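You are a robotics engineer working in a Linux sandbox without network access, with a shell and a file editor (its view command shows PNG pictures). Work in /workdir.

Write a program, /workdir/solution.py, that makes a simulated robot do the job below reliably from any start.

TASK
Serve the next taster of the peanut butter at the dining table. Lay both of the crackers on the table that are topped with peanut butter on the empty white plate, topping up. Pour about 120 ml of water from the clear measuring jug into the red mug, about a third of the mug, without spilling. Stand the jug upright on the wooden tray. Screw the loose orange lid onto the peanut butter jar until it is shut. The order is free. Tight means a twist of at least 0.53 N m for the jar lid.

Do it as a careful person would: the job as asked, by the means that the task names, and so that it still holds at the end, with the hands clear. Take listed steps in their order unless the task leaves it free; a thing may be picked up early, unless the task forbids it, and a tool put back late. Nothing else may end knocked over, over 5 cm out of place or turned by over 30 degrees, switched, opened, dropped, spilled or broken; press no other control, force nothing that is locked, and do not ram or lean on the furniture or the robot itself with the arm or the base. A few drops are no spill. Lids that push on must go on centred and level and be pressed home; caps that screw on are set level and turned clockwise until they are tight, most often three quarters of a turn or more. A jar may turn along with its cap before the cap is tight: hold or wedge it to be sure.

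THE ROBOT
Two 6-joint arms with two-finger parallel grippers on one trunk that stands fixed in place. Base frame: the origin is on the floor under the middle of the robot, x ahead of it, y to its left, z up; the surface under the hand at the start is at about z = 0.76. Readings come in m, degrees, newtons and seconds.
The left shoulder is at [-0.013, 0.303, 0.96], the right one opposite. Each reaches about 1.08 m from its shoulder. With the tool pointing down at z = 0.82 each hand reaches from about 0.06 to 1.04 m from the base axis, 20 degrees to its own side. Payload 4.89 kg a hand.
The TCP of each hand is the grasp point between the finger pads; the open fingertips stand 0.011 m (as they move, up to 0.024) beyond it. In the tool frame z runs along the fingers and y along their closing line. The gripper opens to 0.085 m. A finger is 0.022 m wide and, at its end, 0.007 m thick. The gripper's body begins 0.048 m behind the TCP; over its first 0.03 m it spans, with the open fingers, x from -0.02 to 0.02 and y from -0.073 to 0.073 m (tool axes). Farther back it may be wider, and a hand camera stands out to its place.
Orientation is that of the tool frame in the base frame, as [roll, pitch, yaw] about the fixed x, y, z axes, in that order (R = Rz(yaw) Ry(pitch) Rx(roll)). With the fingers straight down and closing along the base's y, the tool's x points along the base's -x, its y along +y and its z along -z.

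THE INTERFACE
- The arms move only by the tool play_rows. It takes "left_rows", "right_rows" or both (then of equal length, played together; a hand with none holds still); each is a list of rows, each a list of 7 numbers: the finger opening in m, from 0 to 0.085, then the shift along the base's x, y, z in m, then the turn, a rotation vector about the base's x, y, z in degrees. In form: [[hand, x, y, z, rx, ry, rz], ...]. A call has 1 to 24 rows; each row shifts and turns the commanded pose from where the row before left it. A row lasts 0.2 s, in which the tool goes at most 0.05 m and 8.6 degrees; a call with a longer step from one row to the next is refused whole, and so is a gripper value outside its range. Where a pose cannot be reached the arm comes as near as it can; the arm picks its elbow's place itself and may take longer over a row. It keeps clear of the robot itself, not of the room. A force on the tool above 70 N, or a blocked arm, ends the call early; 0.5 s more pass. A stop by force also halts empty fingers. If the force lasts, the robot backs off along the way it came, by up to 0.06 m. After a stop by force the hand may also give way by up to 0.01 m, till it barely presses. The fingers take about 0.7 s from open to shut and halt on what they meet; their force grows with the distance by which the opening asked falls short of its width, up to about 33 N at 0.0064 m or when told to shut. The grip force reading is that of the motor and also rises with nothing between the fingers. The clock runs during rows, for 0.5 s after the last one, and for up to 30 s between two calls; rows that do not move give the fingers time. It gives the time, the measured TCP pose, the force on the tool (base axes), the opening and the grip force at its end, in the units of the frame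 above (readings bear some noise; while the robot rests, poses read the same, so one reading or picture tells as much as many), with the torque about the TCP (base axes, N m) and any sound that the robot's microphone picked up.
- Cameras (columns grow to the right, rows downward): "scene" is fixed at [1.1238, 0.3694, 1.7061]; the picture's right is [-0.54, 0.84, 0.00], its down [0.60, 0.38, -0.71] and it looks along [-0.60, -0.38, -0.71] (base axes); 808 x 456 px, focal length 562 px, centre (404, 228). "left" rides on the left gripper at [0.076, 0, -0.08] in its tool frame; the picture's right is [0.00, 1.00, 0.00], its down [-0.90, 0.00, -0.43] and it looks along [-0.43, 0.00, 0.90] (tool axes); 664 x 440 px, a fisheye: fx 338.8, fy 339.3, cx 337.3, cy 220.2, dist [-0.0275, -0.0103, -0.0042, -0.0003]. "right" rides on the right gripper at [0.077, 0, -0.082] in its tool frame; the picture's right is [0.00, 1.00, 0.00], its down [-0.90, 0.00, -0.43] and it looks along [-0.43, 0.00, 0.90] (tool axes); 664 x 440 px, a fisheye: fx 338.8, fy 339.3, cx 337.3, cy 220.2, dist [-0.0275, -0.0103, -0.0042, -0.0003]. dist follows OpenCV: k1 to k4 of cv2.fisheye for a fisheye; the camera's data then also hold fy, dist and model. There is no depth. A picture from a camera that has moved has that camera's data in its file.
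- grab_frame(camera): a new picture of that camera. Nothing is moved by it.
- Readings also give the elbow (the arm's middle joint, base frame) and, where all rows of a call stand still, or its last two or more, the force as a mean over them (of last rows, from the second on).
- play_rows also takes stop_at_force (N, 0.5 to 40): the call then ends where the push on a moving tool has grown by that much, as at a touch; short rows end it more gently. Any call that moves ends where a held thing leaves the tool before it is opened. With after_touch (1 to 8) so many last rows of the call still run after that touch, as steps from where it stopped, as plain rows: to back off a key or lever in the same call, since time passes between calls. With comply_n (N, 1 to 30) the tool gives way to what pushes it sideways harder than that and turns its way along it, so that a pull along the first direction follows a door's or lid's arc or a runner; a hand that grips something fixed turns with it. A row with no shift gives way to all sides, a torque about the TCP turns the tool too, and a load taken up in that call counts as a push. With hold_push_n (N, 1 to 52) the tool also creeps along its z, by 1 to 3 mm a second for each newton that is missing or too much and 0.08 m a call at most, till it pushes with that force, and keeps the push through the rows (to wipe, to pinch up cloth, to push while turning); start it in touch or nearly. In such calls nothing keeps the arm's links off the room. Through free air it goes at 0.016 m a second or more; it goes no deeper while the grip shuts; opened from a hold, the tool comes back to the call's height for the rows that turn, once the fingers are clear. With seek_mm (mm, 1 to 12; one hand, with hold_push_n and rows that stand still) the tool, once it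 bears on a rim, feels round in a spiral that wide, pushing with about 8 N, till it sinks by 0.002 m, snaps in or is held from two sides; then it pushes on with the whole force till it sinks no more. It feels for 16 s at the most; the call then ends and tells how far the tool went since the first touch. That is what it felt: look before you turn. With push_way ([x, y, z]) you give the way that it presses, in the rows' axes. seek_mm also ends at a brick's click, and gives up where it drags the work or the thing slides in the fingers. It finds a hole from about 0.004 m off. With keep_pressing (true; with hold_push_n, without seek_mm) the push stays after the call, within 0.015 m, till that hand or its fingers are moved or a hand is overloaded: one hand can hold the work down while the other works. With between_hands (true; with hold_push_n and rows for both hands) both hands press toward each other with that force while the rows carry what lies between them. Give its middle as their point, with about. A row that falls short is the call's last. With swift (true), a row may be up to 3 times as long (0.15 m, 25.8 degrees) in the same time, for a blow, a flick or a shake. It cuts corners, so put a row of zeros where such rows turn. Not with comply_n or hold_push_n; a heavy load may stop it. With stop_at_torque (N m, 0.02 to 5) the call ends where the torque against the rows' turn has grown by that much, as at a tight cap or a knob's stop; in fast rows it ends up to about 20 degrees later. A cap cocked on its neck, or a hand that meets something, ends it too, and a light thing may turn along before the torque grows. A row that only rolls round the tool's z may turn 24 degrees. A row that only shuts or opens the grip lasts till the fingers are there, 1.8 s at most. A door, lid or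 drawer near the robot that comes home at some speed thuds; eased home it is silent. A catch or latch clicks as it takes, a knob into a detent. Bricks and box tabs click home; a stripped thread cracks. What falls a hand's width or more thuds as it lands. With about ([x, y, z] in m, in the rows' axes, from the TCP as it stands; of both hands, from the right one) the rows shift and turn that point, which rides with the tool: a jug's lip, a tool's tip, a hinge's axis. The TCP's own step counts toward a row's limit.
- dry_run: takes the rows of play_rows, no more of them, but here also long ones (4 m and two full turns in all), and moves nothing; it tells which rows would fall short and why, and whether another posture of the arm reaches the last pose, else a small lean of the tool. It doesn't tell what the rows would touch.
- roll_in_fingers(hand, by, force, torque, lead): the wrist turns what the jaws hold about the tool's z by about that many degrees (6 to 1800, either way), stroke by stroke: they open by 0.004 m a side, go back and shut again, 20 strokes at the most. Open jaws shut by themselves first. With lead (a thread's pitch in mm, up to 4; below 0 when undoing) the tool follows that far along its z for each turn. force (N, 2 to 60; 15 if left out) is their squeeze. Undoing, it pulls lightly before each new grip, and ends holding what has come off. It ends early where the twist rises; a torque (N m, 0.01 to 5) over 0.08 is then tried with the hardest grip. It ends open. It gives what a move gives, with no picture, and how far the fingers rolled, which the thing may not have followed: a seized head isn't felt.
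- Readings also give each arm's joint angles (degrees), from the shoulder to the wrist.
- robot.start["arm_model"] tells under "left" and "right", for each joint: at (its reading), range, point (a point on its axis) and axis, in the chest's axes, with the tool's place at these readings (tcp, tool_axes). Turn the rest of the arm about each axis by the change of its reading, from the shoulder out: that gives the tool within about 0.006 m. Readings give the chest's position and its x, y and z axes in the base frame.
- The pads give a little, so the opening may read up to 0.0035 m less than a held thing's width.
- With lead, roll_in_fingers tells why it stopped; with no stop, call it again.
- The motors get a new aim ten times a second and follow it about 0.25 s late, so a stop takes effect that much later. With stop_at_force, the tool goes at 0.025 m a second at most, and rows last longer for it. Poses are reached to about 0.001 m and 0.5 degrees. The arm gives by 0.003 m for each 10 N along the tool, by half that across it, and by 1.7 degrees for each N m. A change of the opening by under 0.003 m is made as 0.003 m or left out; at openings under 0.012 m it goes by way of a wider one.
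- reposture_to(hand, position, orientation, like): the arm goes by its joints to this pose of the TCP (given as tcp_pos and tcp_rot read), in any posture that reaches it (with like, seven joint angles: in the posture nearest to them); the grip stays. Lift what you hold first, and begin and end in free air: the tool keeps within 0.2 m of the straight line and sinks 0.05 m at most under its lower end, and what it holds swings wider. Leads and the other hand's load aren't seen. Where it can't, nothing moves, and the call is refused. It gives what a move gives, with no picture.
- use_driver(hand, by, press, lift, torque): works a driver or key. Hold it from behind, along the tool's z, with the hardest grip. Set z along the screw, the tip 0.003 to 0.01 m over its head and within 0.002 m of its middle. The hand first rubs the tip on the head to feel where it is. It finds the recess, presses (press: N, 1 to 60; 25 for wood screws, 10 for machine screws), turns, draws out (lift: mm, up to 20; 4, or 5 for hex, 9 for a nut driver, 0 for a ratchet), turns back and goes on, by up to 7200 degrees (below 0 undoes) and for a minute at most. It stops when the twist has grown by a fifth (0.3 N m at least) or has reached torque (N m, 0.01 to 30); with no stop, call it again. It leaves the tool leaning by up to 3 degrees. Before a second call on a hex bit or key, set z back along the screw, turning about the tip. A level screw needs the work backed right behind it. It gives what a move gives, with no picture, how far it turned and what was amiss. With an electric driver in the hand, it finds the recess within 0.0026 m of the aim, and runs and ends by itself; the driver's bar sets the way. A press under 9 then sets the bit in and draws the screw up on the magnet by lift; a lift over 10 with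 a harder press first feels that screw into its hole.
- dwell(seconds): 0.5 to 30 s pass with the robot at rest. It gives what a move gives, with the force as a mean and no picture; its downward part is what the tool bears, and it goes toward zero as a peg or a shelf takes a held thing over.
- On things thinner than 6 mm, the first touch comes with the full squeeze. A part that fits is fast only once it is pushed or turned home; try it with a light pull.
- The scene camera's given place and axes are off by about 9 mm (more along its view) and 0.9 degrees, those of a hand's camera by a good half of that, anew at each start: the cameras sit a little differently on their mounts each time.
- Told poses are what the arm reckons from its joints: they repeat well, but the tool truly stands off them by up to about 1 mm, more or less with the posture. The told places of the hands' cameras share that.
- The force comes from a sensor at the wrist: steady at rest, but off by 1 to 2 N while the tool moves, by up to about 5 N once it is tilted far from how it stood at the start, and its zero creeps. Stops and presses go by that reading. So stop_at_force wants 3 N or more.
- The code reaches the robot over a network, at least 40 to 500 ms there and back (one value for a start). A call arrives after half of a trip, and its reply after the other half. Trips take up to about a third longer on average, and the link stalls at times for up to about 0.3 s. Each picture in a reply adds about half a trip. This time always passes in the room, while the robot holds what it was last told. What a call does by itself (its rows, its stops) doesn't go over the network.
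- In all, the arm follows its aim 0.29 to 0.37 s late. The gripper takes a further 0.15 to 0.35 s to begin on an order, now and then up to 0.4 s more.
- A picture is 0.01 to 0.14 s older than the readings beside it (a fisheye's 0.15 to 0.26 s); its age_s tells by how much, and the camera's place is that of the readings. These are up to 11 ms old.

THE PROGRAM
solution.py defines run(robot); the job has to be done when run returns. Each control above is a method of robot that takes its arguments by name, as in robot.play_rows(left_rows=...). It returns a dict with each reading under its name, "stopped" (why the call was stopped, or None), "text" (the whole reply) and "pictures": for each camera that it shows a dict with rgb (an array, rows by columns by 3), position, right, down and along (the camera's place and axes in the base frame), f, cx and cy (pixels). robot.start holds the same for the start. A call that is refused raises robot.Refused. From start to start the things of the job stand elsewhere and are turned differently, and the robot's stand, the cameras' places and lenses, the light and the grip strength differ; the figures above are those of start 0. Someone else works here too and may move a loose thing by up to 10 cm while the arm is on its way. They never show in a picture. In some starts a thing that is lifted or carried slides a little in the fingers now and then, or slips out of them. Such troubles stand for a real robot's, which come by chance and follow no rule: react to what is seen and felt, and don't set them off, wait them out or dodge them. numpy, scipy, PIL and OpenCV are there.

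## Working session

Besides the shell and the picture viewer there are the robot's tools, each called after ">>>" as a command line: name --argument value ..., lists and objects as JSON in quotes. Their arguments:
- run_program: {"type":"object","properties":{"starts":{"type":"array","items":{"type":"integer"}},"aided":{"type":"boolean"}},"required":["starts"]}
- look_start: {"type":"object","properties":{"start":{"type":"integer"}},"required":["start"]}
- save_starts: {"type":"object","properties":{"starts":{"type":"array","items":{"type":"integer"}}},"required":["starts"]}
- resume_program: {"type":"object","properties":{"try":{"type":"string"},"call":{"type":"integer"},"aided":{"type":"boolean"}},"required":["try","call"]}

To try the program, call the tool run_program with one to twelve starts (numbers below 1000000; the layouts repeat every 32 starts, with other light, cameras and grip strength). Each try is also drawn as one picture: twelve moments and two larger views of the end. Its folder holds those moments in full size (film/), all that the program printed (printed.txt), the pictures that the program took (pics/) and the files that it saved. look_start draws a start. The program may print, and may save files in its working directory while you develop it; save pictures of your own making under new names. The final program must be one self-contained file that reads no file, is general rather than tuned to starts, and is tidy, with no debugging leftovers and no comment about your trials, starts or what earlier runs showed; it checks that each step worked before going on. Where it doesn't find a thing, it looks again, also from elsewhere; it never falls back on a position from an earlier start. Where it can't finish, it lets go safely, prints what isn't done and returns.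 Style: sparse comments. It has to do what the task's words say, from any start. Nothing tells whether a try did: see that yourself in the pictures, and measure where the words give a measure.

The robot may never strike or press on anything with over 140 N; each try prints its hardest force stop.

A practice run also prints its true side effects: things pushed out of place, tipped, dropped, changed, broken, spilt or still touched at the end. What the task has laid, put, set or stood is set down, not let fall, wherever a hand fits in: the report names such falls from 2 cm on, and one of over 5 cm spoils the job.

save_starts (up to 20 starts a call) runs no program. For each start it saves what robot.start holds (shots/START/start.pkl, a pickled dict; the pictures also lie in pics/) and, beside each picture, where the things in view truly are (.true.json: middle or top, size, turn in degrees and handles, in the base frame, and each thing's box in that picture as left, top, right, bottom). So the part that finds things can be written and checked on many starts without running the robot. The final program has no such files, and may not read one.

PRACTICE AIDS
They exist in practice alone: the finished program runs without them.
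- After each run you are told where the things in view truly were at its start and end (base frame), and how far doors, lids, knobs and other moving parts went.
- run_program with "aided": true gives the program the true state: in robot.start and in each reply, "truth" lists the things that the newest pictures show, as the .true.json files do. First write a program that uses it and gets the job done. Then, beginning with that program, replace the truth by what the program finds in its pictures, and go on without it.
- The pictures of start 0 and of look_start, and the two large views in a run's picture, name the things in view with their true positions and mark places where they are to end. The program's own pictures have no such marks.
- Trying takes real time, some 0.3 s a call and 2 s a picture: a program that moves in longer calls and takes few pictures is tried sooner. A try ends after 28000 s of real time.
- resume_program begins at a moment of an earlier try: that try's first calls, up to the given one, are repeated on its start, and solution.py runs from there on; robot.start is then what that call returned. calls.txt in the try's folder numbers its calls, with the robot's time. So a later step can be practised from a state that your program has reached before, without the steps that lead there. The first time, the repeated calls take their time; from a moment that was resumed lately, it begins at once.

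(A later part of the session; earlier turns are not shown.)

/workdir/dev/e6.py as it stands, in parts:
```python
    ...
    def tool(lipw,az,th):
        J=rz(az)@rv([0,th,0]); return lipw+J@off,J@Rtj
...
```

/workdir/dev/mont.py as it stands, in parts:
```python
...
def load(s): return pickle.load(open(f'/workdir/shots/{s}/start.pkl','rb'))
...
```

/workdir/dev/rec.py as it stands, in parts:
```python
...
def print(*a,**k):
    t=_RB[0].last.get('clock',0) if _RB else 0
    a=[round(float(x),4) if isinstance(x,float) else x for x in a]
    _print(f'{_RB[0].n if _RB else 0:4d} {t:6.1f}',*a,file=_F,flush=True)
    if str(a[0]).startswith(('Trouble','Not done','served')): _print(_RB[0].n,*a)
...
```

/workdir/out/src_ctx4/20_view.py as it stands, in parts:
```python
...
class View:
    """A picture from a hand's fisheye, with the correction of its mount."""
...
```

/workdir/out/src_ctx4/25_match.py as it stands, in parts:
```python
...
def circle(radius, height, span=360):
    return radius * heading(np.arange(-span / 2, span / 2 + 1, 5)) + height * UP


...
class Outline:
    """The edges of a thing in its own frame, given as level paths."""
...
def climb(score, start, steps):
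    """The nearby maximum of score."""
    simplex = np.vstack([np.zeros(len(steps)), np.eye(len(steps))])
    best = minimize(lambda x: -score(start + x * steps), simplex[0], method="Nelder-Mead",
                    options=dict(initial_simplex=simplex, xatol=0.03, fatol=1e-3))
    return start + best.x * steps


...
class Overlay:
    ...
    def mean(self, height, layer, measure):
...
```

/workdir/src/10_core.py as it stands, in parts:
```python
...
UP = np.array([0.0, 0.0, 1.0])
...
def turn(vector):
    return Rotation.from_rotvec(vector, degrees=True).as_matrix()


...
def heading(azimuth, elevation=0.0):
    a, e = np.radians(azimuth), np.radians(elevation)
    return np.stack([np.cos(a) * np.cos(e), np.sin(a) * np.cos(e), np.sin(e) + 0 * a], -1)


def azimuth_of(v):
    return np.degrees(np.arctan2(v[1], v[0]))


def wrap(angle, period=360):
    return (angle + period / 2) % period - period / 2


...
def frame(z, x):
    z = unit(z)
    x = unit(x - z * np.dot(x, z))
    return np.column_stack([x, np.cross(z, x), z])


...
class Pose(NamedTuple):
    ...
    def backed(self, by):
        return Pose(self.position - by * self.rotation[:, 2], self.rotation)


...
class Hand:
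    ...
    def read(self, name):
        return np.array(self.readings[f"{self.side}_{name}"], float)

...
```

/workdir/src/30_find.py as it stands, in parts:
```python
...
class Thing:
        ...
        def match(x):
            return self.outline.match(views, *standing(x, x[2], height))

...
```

```bash
cd /workdir && cat > dev/m3.py <<'E'
exec(open('/workdir/dev/data.py').read())
D=pickle.load(open('out/held.pkl','rb'))
rim=Outline(circle(0.0595,0.1448))
lam=float(sys.argv[1]); E=[]
for d in D:
    v=View(d['p'],d['m']); tool=Pose(*d['tool']); t=d['t']
    side=90*np.sign(wrap(azimuth_of(tool.rotation[:,2])-t['yaw']-180))
    lean=round(np.degrees(np.arcsin(-tool.rotation[2,2]))/10)*10
    g=Pose(np.array([-.0965,0,.106]),frame(heading(side,-lean),UP)).backed(-.005)
    g=Pose(g.position,g.rotation@turn([0,0,-1.5*np.sign(g.rotation[1,2])]))
    held=g.inverse
    def slid(x): return tool@Pose(np.array([x[0],0,x[1]])/1000,turn(x[2:]))@held
    def score(x): return rim.match([v],*slid(x))-lam*np.linalg.norm(x*[1,1,1,.7,1.5])
    t0=time.time()
    S=[np.array([a,b,c,0,e]) for a in(-6,-3,0,3) for b in(-6,-3,0,3,6,9) for c in (-6,-3,0,3,6) for e in (-9,-6,-3,0,3,6,9)]
    P=[slid(x) for x in S]; sc=rim.match([v],np.array([p[0] for p in P]),np.array([p[1] for p in P]))-lam*np.linalg.norm(np.array(S)*[1,1,1,.7,1.5],axis=1)
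    x=max((climb(score,S[i].astype(float),np.ones(5)*1.5) for i in np.argsort(-sc)[:3]),key=score)
    def err(P):
        c=P.position+P.rotation@[-.015,0,.0725]; h=P.position+P.rotation@[-.0955,0,.08]
        tv=np.array(t['centre'])-t['handles'][0]; pv=c-h
        R=turn((t['yaw']+180)*UP)
        return np.r_[(c-t['centre'])@R*1e3, -np.degrees((pv[2]-tv[2])/.0805), wrap(azimuth_of(pv)-azimuth_of(tv)), np.degrees(np.arccos(P.rotation[2,2]))-t['tilt']]
    a,b=err(slid(np.zeros(5))),err(slid(x)); E.append((a,b))
    if '-v' in sys.argv and (t['tilt']>2 or np.abs(b[3:5]).max()>2): print(d['s'],d['n'],d['tag'],'t',t['tilt'],'w',d['w'],'nom',a.round(0),'fit',b.round(0),'x',x.round(0),round(score(x),2),round(time.time()-t0,2))
E=np.array(E); print('rms',np.sqrt((E**2).mean(0)).round(1),'\nmax',np.abs(E).max(0).round(1),'\nmean',E.mean(0).round(1))
E
python3 dev/m3.py .003 -v; python3 dev/m3.py .008
```

```text
3 34 lifted t 4 w 0.0101 nom [ 1. -0.  1. -0. -0. -3.] fit [-0.  3. -3.  2.  7. -1.] x [-2. -4.  7. -2.  0.] 0.69 0.09
3 37 carry t 4 w 0.0101 nom [ 1. -1.  2. -1. -0. -4.] fit [ 1.  5. -3. -0.  2. -1.] x [-3.  5.  3. -2.  0.] 0.73 0.12
3 40 carry t 6 w 0.0095 nom [ 1. -2.  1. -1. -1. -5.] fit [ 1.  8. -6. -0.  3. -5.] x [-4.  6.  4. -1. -1.] 0.67 0.09
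3 54 gripped t 0 w 0.0101 nom [ 0. -9. -1.  1.  0.  1.] fit [ 1.  1. -2. -1.  6.  1.] x [-2.  3.  5.  1. -3.] 0.74 0.08
3 56 lifted t 1 w 0.0095 nom [ 1. -9.  2. -1.  0. -1.] fit [-0.  1. -1.  1.  6.  1.] x [0. 2. 6. 1. 0.] 0.73 0.08
3 59 carry t 1 w 0.0101 nom [ 1. -8.  2. -1.  0. -1.] fit [ 1.  3. -2. -0.  3.  0.] x [-0.  7.  3.  1. -0.] 0.74 0.09
3 62 carry t 1 w 0.0101 nom [ 1. -8.  2. -1.  1. -1.] fit [ 0.  0. -0.  1.  5.  0.] x [ 1.  1.  5.  0. -0.] 0.74 0.09
3 76 gripped t 0 w 0.0101 nom [ 0. -5. -0.  1.  2.  0.] fit [-0. -0. -2.  2.  5.  2.] x [-0.  0.  3.  0.  0.] 0.7 0.09
3 78 lifted t 0 w 0.0095 nom [ 1. -5.  2. -1.  2.  0.] fit [ 0.  0. -0.  0.  5.  1.] x [-0.  1.  3.  0. -0.] 0.71 0.09
3 81 carry t 1 w 0.0101 nom [ 1. -7.  4. -1.  5. -1.] fit [-0.  3. -2.  0.  8.  0.] x [-2.  6.  3.  1. -0.] 0.68 0.09
3 84 carry t 1 w 0.0101 nom [ 2. -9.  5. -1.  5. -1.] fit [ 2.  0. -1. -1. 13. -0.] x [-7. -0.  7.  1. -3.] 0.68 0.09
3 103 carry t 1 w 0.0095 nom [ 1. -4.  0. -1.  0. -1.] fit [ 1.  3. -3.  1.  3. -0.] x [-0.  2.  3.  1. -0.] 0.69 0.09
3 120 gripped t 0 w 0.0101 nom [ 1. -4. -1.  1.  0.  0.] fit [ 2.  1. -2. -1.  4.  1.] x [-3.  1.  3. -0. -3.] 0.73 0.09
3 122 lifted t 1 w 0.0095 nom [ 1. -4.  1. -1.  1. -1.] fit [ 1.  3. -1.  0.  3. -0.] x [0. 3. 2. 0. 0.] 0.72 0.09
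3 125 carry t 1 w 0.0095 nom [ 1. -4.  1. -1.  1. -1.] fit [ 1.  2. -1. -0.  3.  0.] x [0. 3. 2. 0. 0.] 0.72 0.09
3 128 carry t 1 w 0.0095 nom [ 1. -4.  1. -1.  1. -1.] fit [ 1.  3. -1. -0.  3.  0.] x [0. 4. 2. 0. 0.] 0.72 0.09
3 144 lifted t 1 w 0.0095 nom [ 1. -4. -0. -1.  1. -1.] fit [-0.  3. -3.  2.  6.  1.] x [ 0. -0.  5.  0.  1.] 0.7 0.09
3 147 carry t 2 w 0.0095 nom [ 2. -4. -0. -1.  1. -2.] fit [ 1.  2. -1.  0.  4. -1.] x [1. 1. 3. 0. 0.] 0.71 0.09
3 150 carry t 1 w 0.0095 nom [ 1. -4.  0. -1.  0. -0.] fit [ 0.  2. -2.  1.  6.  0.] x [-0. -2.  6.  1. -0.] 0.72 0.08
3 166 lifted t 0 w 0.0101 nom [ 1. -2.  2. -1.  1.  1.] fit [ 0.  3. -2.  1.  7.  1.] x [-2. -4.  6.  1.  1.] 0.78 0.09
3 169 carry t 0 w 0.0101 nom [ 1. -2.  2. -1.  1.  1.] fit [ 0.  3. -2.  1.  5.  1.] x [-2. -1.  5.  1.  1.] 0.78 0.09
3 172 carry t 0 w 0.0101 nom [ 1. -2.  1. -1.  0.  1.] fit [ 1.  2. -2. -0.  5.  1.] x [-2. -3.  5.  1. -0.] 0.77 0.1
3 188 lifted t 1 w 0.0104 nom [ 1. -5.  3. -0. -1. -1.] fit [ 1.  2. -2.  1.  5. -0.] x [-4.  1.  5.  0. -0.] 0.8 0.09
3 191 carry t 5 w 0.0104 nom [ 1. -7.  3. -1. -3. -5.] fit [ 2.  7. -4. -0.  1. -3.] x [-5.  9.  5. -1. -0.] 0.68 0.09
3 194 carry t 5 w 0.0104 nom [ 1. -7.  3. -1. -3. -5.] fit [ 1.  6. -3.  0.  1. -1.] x [-3. 10.  4. -4. -0.] 0.72 0.09
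3 208 gripped t 0 w 0.0101 nom [-0. -1. -2.  2.  2.  1.] fit [ 1.  1. -1. -0.  5.  1.] x [-2. -2.  3. -0. -2.] 0.78 0.1
3 213 carry t 0 w 0.0101 nom [ 2. -2.  1. -1.  2.  1.] fit [ 1.  3. -3. -0.  4.  0.] x [-3.  2.  3.  1.  0.] 0.78 0.1
3 216 carry t 4 w 0.0101 nom [ 2. -4.  2. -2.  3. -3.] fit [ 0. -3. -0. -0. -0. -2.] x [ 1.  6. -4.  2.  2.] 0.69 0.11
5 32 gripped t 0 w 0.0099 nom [-0.  5. -1.  1. -2.  1.] fit [-0.  1.  1.  1. -4.  1.] x [ 2. -0. -2.  1.  0.] 0.64 0.09
5 34 lifted t 0 w 0.0095 nom [ 1.  5.  2. -1. -2.  1.] fit [ 1. -2. -0. -1. -2.  0.] x [ 1.  6. -0.  0. -0.] 0.64 0.1
5 40 carry t 0 w 0.0095 nom [ 1.  5.  1. -0. -1.  1.] fit [ 1.  1. -1.  0. -7.  0.] x [-2. -3. -5.  0.  1.] 0.64 0.1
5 54 gripped t 0 w 0.0099 nom [ 0.  6. -1.  1. -0.  1.] fit [ 0.  1.  1.  2. -3.  1.] x [ 2.  0. -3.  0.  1.] 0.62 0.1
5 59 carry t 0 w 0.0095 nom [ 1.  4.  1. -1. -1.  1.] fit [ 1. -2. -1. -1. -2.  2.] x [ 0.  4. -1.  1. -0.] 0.63 0.11
5 62 carry t 1 w 0.0095 nom [ 1.  4.  1. -1. -1. -1.] fit [ 1.  0.  0. -0. -2.  0.] x [ 0.  2. -1.  1. -0.] 0.63 0.1
5 76 gripped t 0 w 0.0099 nom [ 1.  4. -1.  1. -2.  1.] fit [ 0.  1.  1.  1. -4.  1.] x [ 2. -0. -2.  1.  0.] 0.62 0.11
5 78 lifted t 0 w 0.0095 nom [ 1.  4.  1. -0. -2.  1.] fit [ 1. -1. -0.  0. -4.  0.] x [-0.  3. -2. -0.  0.] 0.64 0.1
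5 81 carry t 0 w 0.0095 nom [ 1.  4.  2. -1. -2.  1.] fit [ 1. -1. -0. -1. -4.  1.] x [-1.  2. -2.  0.  0.] 0.62 0.1
5 84 carry t 0 w 0.0095 nom [ 1.  5.  2. -1. -2.  1.] fit [ 1.  0.  1. -0. -4.  1.] x [-0.  1. -3. -1.  0.] 0.64 0.11
5 98 gripped t 0 w 0.0099 nom [ 0.  5. -3.  1.  1.  1.] fit [ 0. -2. -2.  1. -7.  2.] x [-1. -5. -7.  2.  3.] 0.62 0.1
5 100 lifted t 1 w 0.0095 nom [ 1.  4.  0. -1.  0. -1.] fit [ 1.  1.  0. -1. -5. -1.] x [-1. -5. -5.  0.  1.] 0.66 0.09
5 103 carry t 1 w 0.0095 nom [ 1.  4.  0. -1. -0. -0.] fit [ 1.  1. -0. -0. -5. -1.] x [-1. -4. -5.  1.  1.] 0.67 0.1
5 106 carry t 1 w 0.0095 nom [ 1.  3.  0. -1. -1. -1.] fit [ 1. -1. -1. -0. -3.  0.] x [ 0.  0. -3.  1. -0.] 0.62 0.1
5 125 carry t 5 w 0.0099 nom [ 2.  6.  2. -2.  3. -4.] fit [ 1.  1.  2. -1.  3.  1.] x [ 4.  7. -0. -5. -1.] 0.75 0.1
5 128 carry t 7 w 0.0095 nom [ 1.  6.  1. -1.  3. -6.] fit [ 0. -2. -3.  2. -3. -5.] x [ 1.  1. -6. -1. -1.] 0.59 0.09
5 147 carry t 1 w 0.0106 nom [ 1.  1.  1. -1.  2. -0.] fit [ 2. -2. -0. -1.  2. -0.] x [ 0.  3. -0. -1. -0.] 0.64 0.09
5 150 carry t 1 w 0.0106 nom [ 2.  1.  0. -0.  2. -0.] fit [ 2. -2. -1. -0.  2. -1.] x [ 0.  3. -0.  0. -0.] 0.63 0.09
5 164 gripped t 0 w 0.0099 nom [-0.  1. -1.  1. -1.  1.] fit [-1. -1.  2. -0.  5.  1.] x [ 3. 10.  6. -1. -0.] 0.73 0.1
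5 169 carry t 5 w 0.011 nom [ 3.  4.  5. -4.  2. -3.] fit [ 1. -1. -1.  0. -3. -2.] x [-1. -0. -6. -2. -3.] 0.75 0.1
5 172 carry t 7 w 0.0099 nom [ 1.  5.  1. -2.  3. -6.] fit [ 0. -4. -3.  1.  2. -6.] x [ 0.  8. -2. -0. -2.] 0.62 0.09
5 194 carry t 1 w 0.0099 nom [ 1.  1.  1. -1. -3. -0.] fit [ 1. -0.  1. -0. -3. -0.] x [ 1.  1. -0. -1. -1.] 0.76 0.09
5 208 gripped t 0 w 0.0099 nom [ 0.  1. -2.  2. -0.  1.] fit [ 1. -1. -1.  0. -4.  0.] x [-0. -3. -3. -0.  2.] 0.77 0.1
5 210 lifted t 8 w 0.0137 nom [ 7.  1. 12. -8. -0. -7.] fit [ 2. -1.  0. -0.  0. -1.] x [-1.  4. -1. -1. -8.] 0.67 0.09
5 213 carry t 7 w 0.0133 nom [ 6.  3. 11. -8.  0. -6.] fit [ 2. -1. -0. -0. -5. -1.] x [-2. -4. -6.  0. -6.] 0.7 0.09
5 216 carry t 6 w 0.0103 nom [ 2.  5.  3. -3.  2. -5.] fit [ 1.  1. -1.  0.  1. -4.] x [-0.  2. -2. -1. -2.] 0.66 0.09
7 33 gripped t 0 w 0.0101 nom [-1. -5. -1.  0. -2.  1.] fit [ 0. -1. -0. -1.  3.  1.] x [-3. -2.  4.  0. -3.] 0.65 0.08
7 38 carry t 5 w 0.0097 nom [ 1. -1.  0. -1. -0. -4.] fit [ 1. -6.  2. -2. -2.  3.] x [-0.  1. -1. -8. -1.] 0.65 0.11
7 41 carry t 5 w 0.0097 nom [ 1. -1.  0. -0. -1. -4.] fit [ 1.  1. -2. -0.  1. -0.] x [-1.  2.  2. -4. -0.] 0.63 0.1
7 55 gripped t 0 w 0.0101 nom [-0. -5.  1.  0.  1.  1.] fit [ 1. -5.  0. -2.  3.  3.] x [-4.  1.  1. -2. -3.] 0.65 0.1
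7 60 carry t 0 w 0.0101 nom [ 0. -5.  3. -1.  2.  1.] fit [ 1. -5. -0. -2.  2.  2.] x [-4.  1.  0. -1. -1.] 0.64 0.1
7 63 carry t 0 w 0.0101 nom [ 1. -5.  3. -1.  2.  1.] fit [ 1. -5. -0. -1.  2.  2.] x [-4.  1.  1. -1. -1.] 0.64 0.09
7 77 gripped t 0 w 0.0101 nom [ 0. -6. -0.  1.  1.  1.] fit [ 1. -1. -2. -0.  9.  1.] x [-5. -6.  7.  1. -4.] 0.62 0.09
7 82 carry t 0 w 0.0097 nom [ 1. -5.  2. -1.  2.  1.] fit [ 2. -5.  0. -2.  1.  2.] x [-3.  2. -1. -1. -1.] 0.64 0.1
7 85 carry t 0 w 0.0097 nom [ 1. -5.  2. -1.  2.  1.] fit [ 1. -4.  0. -2.  2.  2.] x [-3.  1. -0. -1. -1.] 0.63 0.1
7 99 gripped t 0 w 0.0101 nom [ 0. -5. -2.  1. -0.  0.] fit [-0. -0. -1.  1.  2.  1.] x [ 2. -1.  3.  0. -0.] 0.65 0.11
7 101 lifted t 1 w 0.0097 nom [ 1. -4. -0. -0.  0. -1.] fit [ 1. -4. -0. -1. -3. -0.] x [ 1.  5. -3. -1.  1.] 0.61 0.1
7 126 carry t 1 w 0.0097 nom [ 1. -5.  1. -2.  0. -1.] fit [ 0. -1. -0. -0.  3.  0.] x [ 0. -0.  3. -1. -0.] 0.61 0.09
7 129 carry t 1 w 0.0097 nom [ 1. -5.  0. -1.  1. -1.] fit [ 1. -2. -2. -1.  5. -0.] x [-2. -2.  4. -0. -1.] 0.61 0.1
7 143 gripped t 0 w 0.0101 nom [-0. -4. -2.  1. -0.  0.] fit [-0. -0. -1. -0. -3.  0.] x [ 4.  8. -3. -0.  0.] 0.6 0.1
7 151 carry t 3 w 0.0097 nom [ 0. -3. -0. -1. -1. -3.] fit [ 0.  0. -1. -1.  0. -0.] x [ 0.  3.  2. -3. -0.] 0.62 0.12
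7 165 gripped t 0 w 0.0101 nom [-0. -1. -2.  1.  2.  1.] fit [ 0. -3. -1. -0. -3.  2.] x [-0.  5. -4. -1. -0.] 0.51 0.1
7 170 carry t 3 w 0.0097 nom [ 0. -5. -0. -1. -2. -3.] fit [ 0.  0. -1. -0.  1. -1.] x [ 0.  2.  4. -2.  0.] 0.56 0.11
7 173 carry t 3 w 0.0097 nom [ 0. -6. -0. -1. -2. -2.] fit [ 0. -1. -1. -0.  1. -0.] x [ 1.  1.  4. -2. -0.] 0.57 0.09
7 211 lifted t 1 w 0.0101 nom [ 1. -1.  2. -1.  2. -0.] fit [ 1.  0. -1. -1.  4. -0.] x [-3. -1.  2. -0. -0.] 0.51 0.1
7 214 carry t 3 w 0.0101 nom [ 1. -5.  1. -1.  2. -2.] fit [ 1. -5. -0. -1.  4. -2.] x [-1. -2.  2. -0. -0.] 0.53 0.09
7 217 carry t 4 w 0.0101 nom [ 1. -4.  1. -1.  3. -3.] fit [ 0. -4. -0. -1.  3. -4.] x [-0.  1.  0.  0.  1.] 0.52 0.09
rms [[1.4 4.3 2.3 1.6 1.7 2. ]
 [0.9 2.8 1.6 0.9 3.6 1.5]] 
max [[ 7.1  9.2 12.5  8.4  5.6  7. ]
 [ 2.   7.8  6.3  2.5 12.6  5.6]] 
mean [[ 0.9 -1.5  0.8 -0.6  0.3 -0.6]
 [ 0.7 -0.  -0.9 -0.1  1.1  0.2]]
rms [[1.4 4.3 2.3 1.6 1.7 2. ]
 [0.9 2.7 1.5 0.9 3.2 1.5]] 
max [[ 7.1  9.2 12.5  8.4  5.6  7. ]
 [ 2.2  9.3  6.9  2.4  9.2  6. ]] 
mean [[ 0.9 -1.5  0.8 -0.6  0.3 -0.6]
 [ 0.7 -0.3 -0.8 -0.1  1.   0.1]]
```

```bash
cd /workdir && cat > dev/m3.py <<'E'
exec(open('/workdir/dev/data.py').read())
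D=pickle.load(open('out/held.pkl','rb'))
rim=Outline(circle(0.0595,0.1448))
lam=float(sys.argv[1]); E=[]
for d in D:
    if d['tag']=='gripped': continue
    v=View(d['p'],d['m']); tool=Pose(*d['tool']); t=d['t']
    side=90*np.sign(wrap(azimuth_of(tool.rotation[:,2])-t['yaw']-180))
    lean=round(np.degrees(np.arcsin(-tool.rotation[2,2]))/10)*10
    g=Pose(np.array([-.0965,0,.106]),frame(heading(side,-lean),UP)).backed(-.001 if lean==20 else -.003)
    g=Pose(g.position,turn([0,-2.5,0])@g.rotation)
    held=g.inverse
    def slid(x): return tool@Pose(np.array([x[0],0,x[1]])/1000,turn([0,0,x[2]]))@held
    def score(x): return rim.match([v],*slid(x))-lam*np.linalg.norm(x)
    t0=time.time()
    steps=np.arange(-10,11,2.5)
    S=np.stack(np.meshgrid(steps,np.arange(-5,16,2.5),steps),-1).reshape(-1,3)
    x=climb(score,max(S,key=score),np.ones(3))
    def err(P):
        c=P.position+P.rotation@[-.015,0,.0725]; h=P.position+P.rotation@[-.0955,0,.08]
        tv=np.array(t['centre'])-t['handles'][0]; pv=c-h
        R=turn((t['yaw']+180)*UP)
        return np.r_[(c-t['centre'])@R*1e3, -np.degrees((pv[2]-tv[2])/.0805), wrap(azimuth_of(pv)-azimuth_of(tv)), np.degrees(np.arccos(P.rotation[2,2]))-t['tilt']]
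    a,b=err(slid(np.zeros(3))),err(slid(x)); E.append((a,b))
    if '-v' in sys.argv and (t['tilt']>4 or np.abs(b[3:5]).max()>2.5): print(d['s'],d['n'],d['tag'],'t',t['tilt'],'w',d['w'],'nom',a.round(0),'fit',b.round(0),'x',x.round(0),round(score(x),2),round(time.time()-t0,2))
E=np.array(E); print('rms',np.sqrt((E**2).mean(0)).round(1),'\nmax',np.abs(E).max(0).round(1),'\nmean',E.mean(0).round(1))
E
python3 dev/m3.py .002 -v; python3 dev/m3.py .008
```

```text
3 34 lifted t 4 w 0.0101 nom [ 1.  4. -2.  1.  0. -4.] fit [-1.  6. -3.  3. -0. -1.] x [2. 2. 2.] 0.64 0.13
3 40 carry t 6 w 0.0095 nom [ 0.  3. -2. -0. -0. -6.] fit [ 0.  8. -6.  0. -1. -5.] x [-1.  7.  1.] 0.62 0.13
3 78 lifted t 0 w 0.0095 nom [-0. -1. -1.  0.  2.  1.] fit [ 1.  1. -1. -2.  3.  1.] x [-2.  1. -2.] 0.71 0.12
3 81 carry t 1 w 0.0101 nom [ 0. -3.  1.  0.  5. -0.] fit [-0.  2. -1.  0.  5. -0.] x [-0.  5.  0.] 0.65 0.12
3 84 carry t 1 w 0.0101 nom [ 1. -4.  2.  1.  5. -0.] fit [ 1.  3. -3.  1.  5. -0.] x [-2.  8.  0.] 0.65 0.13
3 191 carry t 5 w 0.0104 nom [ 1. -5.  1. -0. -3. -4.] fit [ 1.  4. -3.  0. -3. -3.] x [-2. 10.  1.] 0.64 0.11
3 194 carry t 5 w 0.0104 nom [ 0. -4.  1.  0. -2. -4.] fit [ 1.  5. -3.  1. -2. -3.] x [-2. 10.  0.] 0.65 0.12
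3 216 carry t 4 w 0.0101 nom [ 1. -1.  0. -1.  4. -4.] fit [ 1. -0. -0. -1.  4. -4.] x [-0.  1. -0.] 0.68 0.12
5 34 lifted t 0 w 0.0095 nom [ 0.  0. -1.  0. -3.  1.] fit [ 0. -1.  1.  0. -3.  1.] x [2. 0. 0.] 0.64 0.12
5 81 carry t 0 w 0.0095 nom [ 0. -1. -1.  0. -3.  0.] fit [-0. -1.  1.  0. -3.  1.] x [ 2. -0. -0.] 0.59 0.12
5 125 carry t 5 w 0.0099 nom [ 1.  1. -1. -1.  2. -4.] fit [-0. -1.  0.  0.  3. -3.] x [ 4.  1. -2.] 0.64 0.12
5 128 carry t 7 w 0.0095 nom [ 1.  2. -2.  0.  2. -6.] fit [ 3. -8. -7. -2.  1. -5.] x [-4. 11.  2.] 0.55 0.12
5 169 carry t 5 w 0.011 nom [ 3.  2.  3. -3.  1. -4.] fit [ 0.  1. -1.  1.  2. -1.] x [ 2.  1. -4.] 0.61 0.12
5 172 carry t 7 w 0.0099 nom [ 1.  2. -0. -0.  3. -7.] fit [ 1. -5. -4. -0.  3. -7.] x [-2.  8. -0.] 0.55 0.11
5 188 lifted t 1 w 0.0095 nom [ 1. -1. -2.  0. -3. -0.] fit [ 1. -2. -1. -0. -3. -1.] x [-0.  1.  1.] 0.76 0.11
5 194 carry t 1 w 0.0099 nom [ 0. -1. -1. -0. -4. -1.] fit [ 0. -1.  0.  0. -4. -0.] x [ 2. -0. -0.] 0.76 0.11
5 210 lifted t 8 w 0.0137 nom [ 7. -1. 11. -7. -1. -8.] fit [ 2. -3. -0. -0.  1. -1.] x [-0.  4. -7.] 0.66 0.12
5 213 carry t 7 w 0.0133 nom [ 6.  0. 10. -7.  0. -6.] fit [1. 1. 1. 1. 1. 1.] x [ 2.  0. -8.] 0.62 0.11
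5 216 carry t 6 w 0.0103 nom [ 2.  2.  2. -2.  2. -6.] fit [ 1. -5. -2.  1.  2. -4.] x [ 0.  8. -2.] 0.58 0.11
7 38 carry t 5 w 0.0097 nom [ 0.  3. -3. -0.  0. -5.] fit [ 1.  1. -3. -1.  0. -4.] x [-2. -1. -1.] 0.54 0.12
7 41 carry t 5 w 0.0097 nom [ 0.  3. -3.  1. -0. -5.] fit [ 2.  2. -5. -2.  1. -3.] x [-7. -0. -3.] 0.48 0.12
7 60 carry t 0 w 0.0101 nom [-0. -0. -0.  0.  2.  1.] fit [ 1. -4. -0. -2.  3.  1.] x [-4. -4. -2.] 0.62 0.12
7 63 carry t 0 w 0.0101 nom [-0. -0. -0.  0.  2.  1.] fit [ 1. -3. -1. -1.  3.  1.] x [-4. -3. -1.] 0.62 0.12
7 79 lifted t 0 w 0.0097 nom [-0. -0. -1.  0.  2.  0.] fit [ 0.  1. -1. -1.  3.  0.] x [-1.  1. -1.] 0.64 0.12
7 85 carry t 0 w 0.0097 nom [ 0. -0. -1. -0.  2.  0.] fit [ 1.  1. -1. -1.  3.  1.] x [-1.  1. -1.] 0.62 0.12
7 211 lifted t 1 w 0.0101 nom [ 0.  1. -0. -0.  3. -1.] fit [ 1. -3.  0. -0.  3. -1.] x [-0. -4.  0.] 0.41 0.11
7 214 carry t 3 w 0.0101 nom [ 1. -3. -1. -0.  3. -2.] fit [ 1. -3. -0. -0.  3. -2.] x [ 0. -1.  0.] 0.51 0.12
7 217 carry t 4 w 0.0101 nom [-0. -2. -1. -0.  3. -4.] fit [-0. -3. -1. -0.  3. -4.] x [ 0. -1.  0.] 0.52 0.11
rms [[1.2 1.9 2.4 1.2 1.9 2.3]
 [0.8 3.  2.  0.8 2.  1.8]] 
max [[ 6.5  4.9 10.6  7.3  5.5  7.5]
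 [ 3.   8.4  7.   3.1  5.5  6.8]] 
mean [[ 0.6 -0.3 -1.  -0.1  0.5 -1.1]
 [ 0.6  0.5 -1.2 -0.1  0.6 -0.7]]
rms [[1.2 1.9 2.4 1.2 1.9 2.3]
 [0.7 2.5 1.7 0.7 2.  1.9]] 
max [[ 6.5  4.9 10.6  7.3  5.5  7.5]
 [ 1.8  6.7  5.2  3.   5.3  6.6]] 
mean [[ 0.6 -0.3 -1.  -0.1  0.5 -1.1]
 [ 0.5  0.5 -1.1 -0.   0.6 -0.8]]
```

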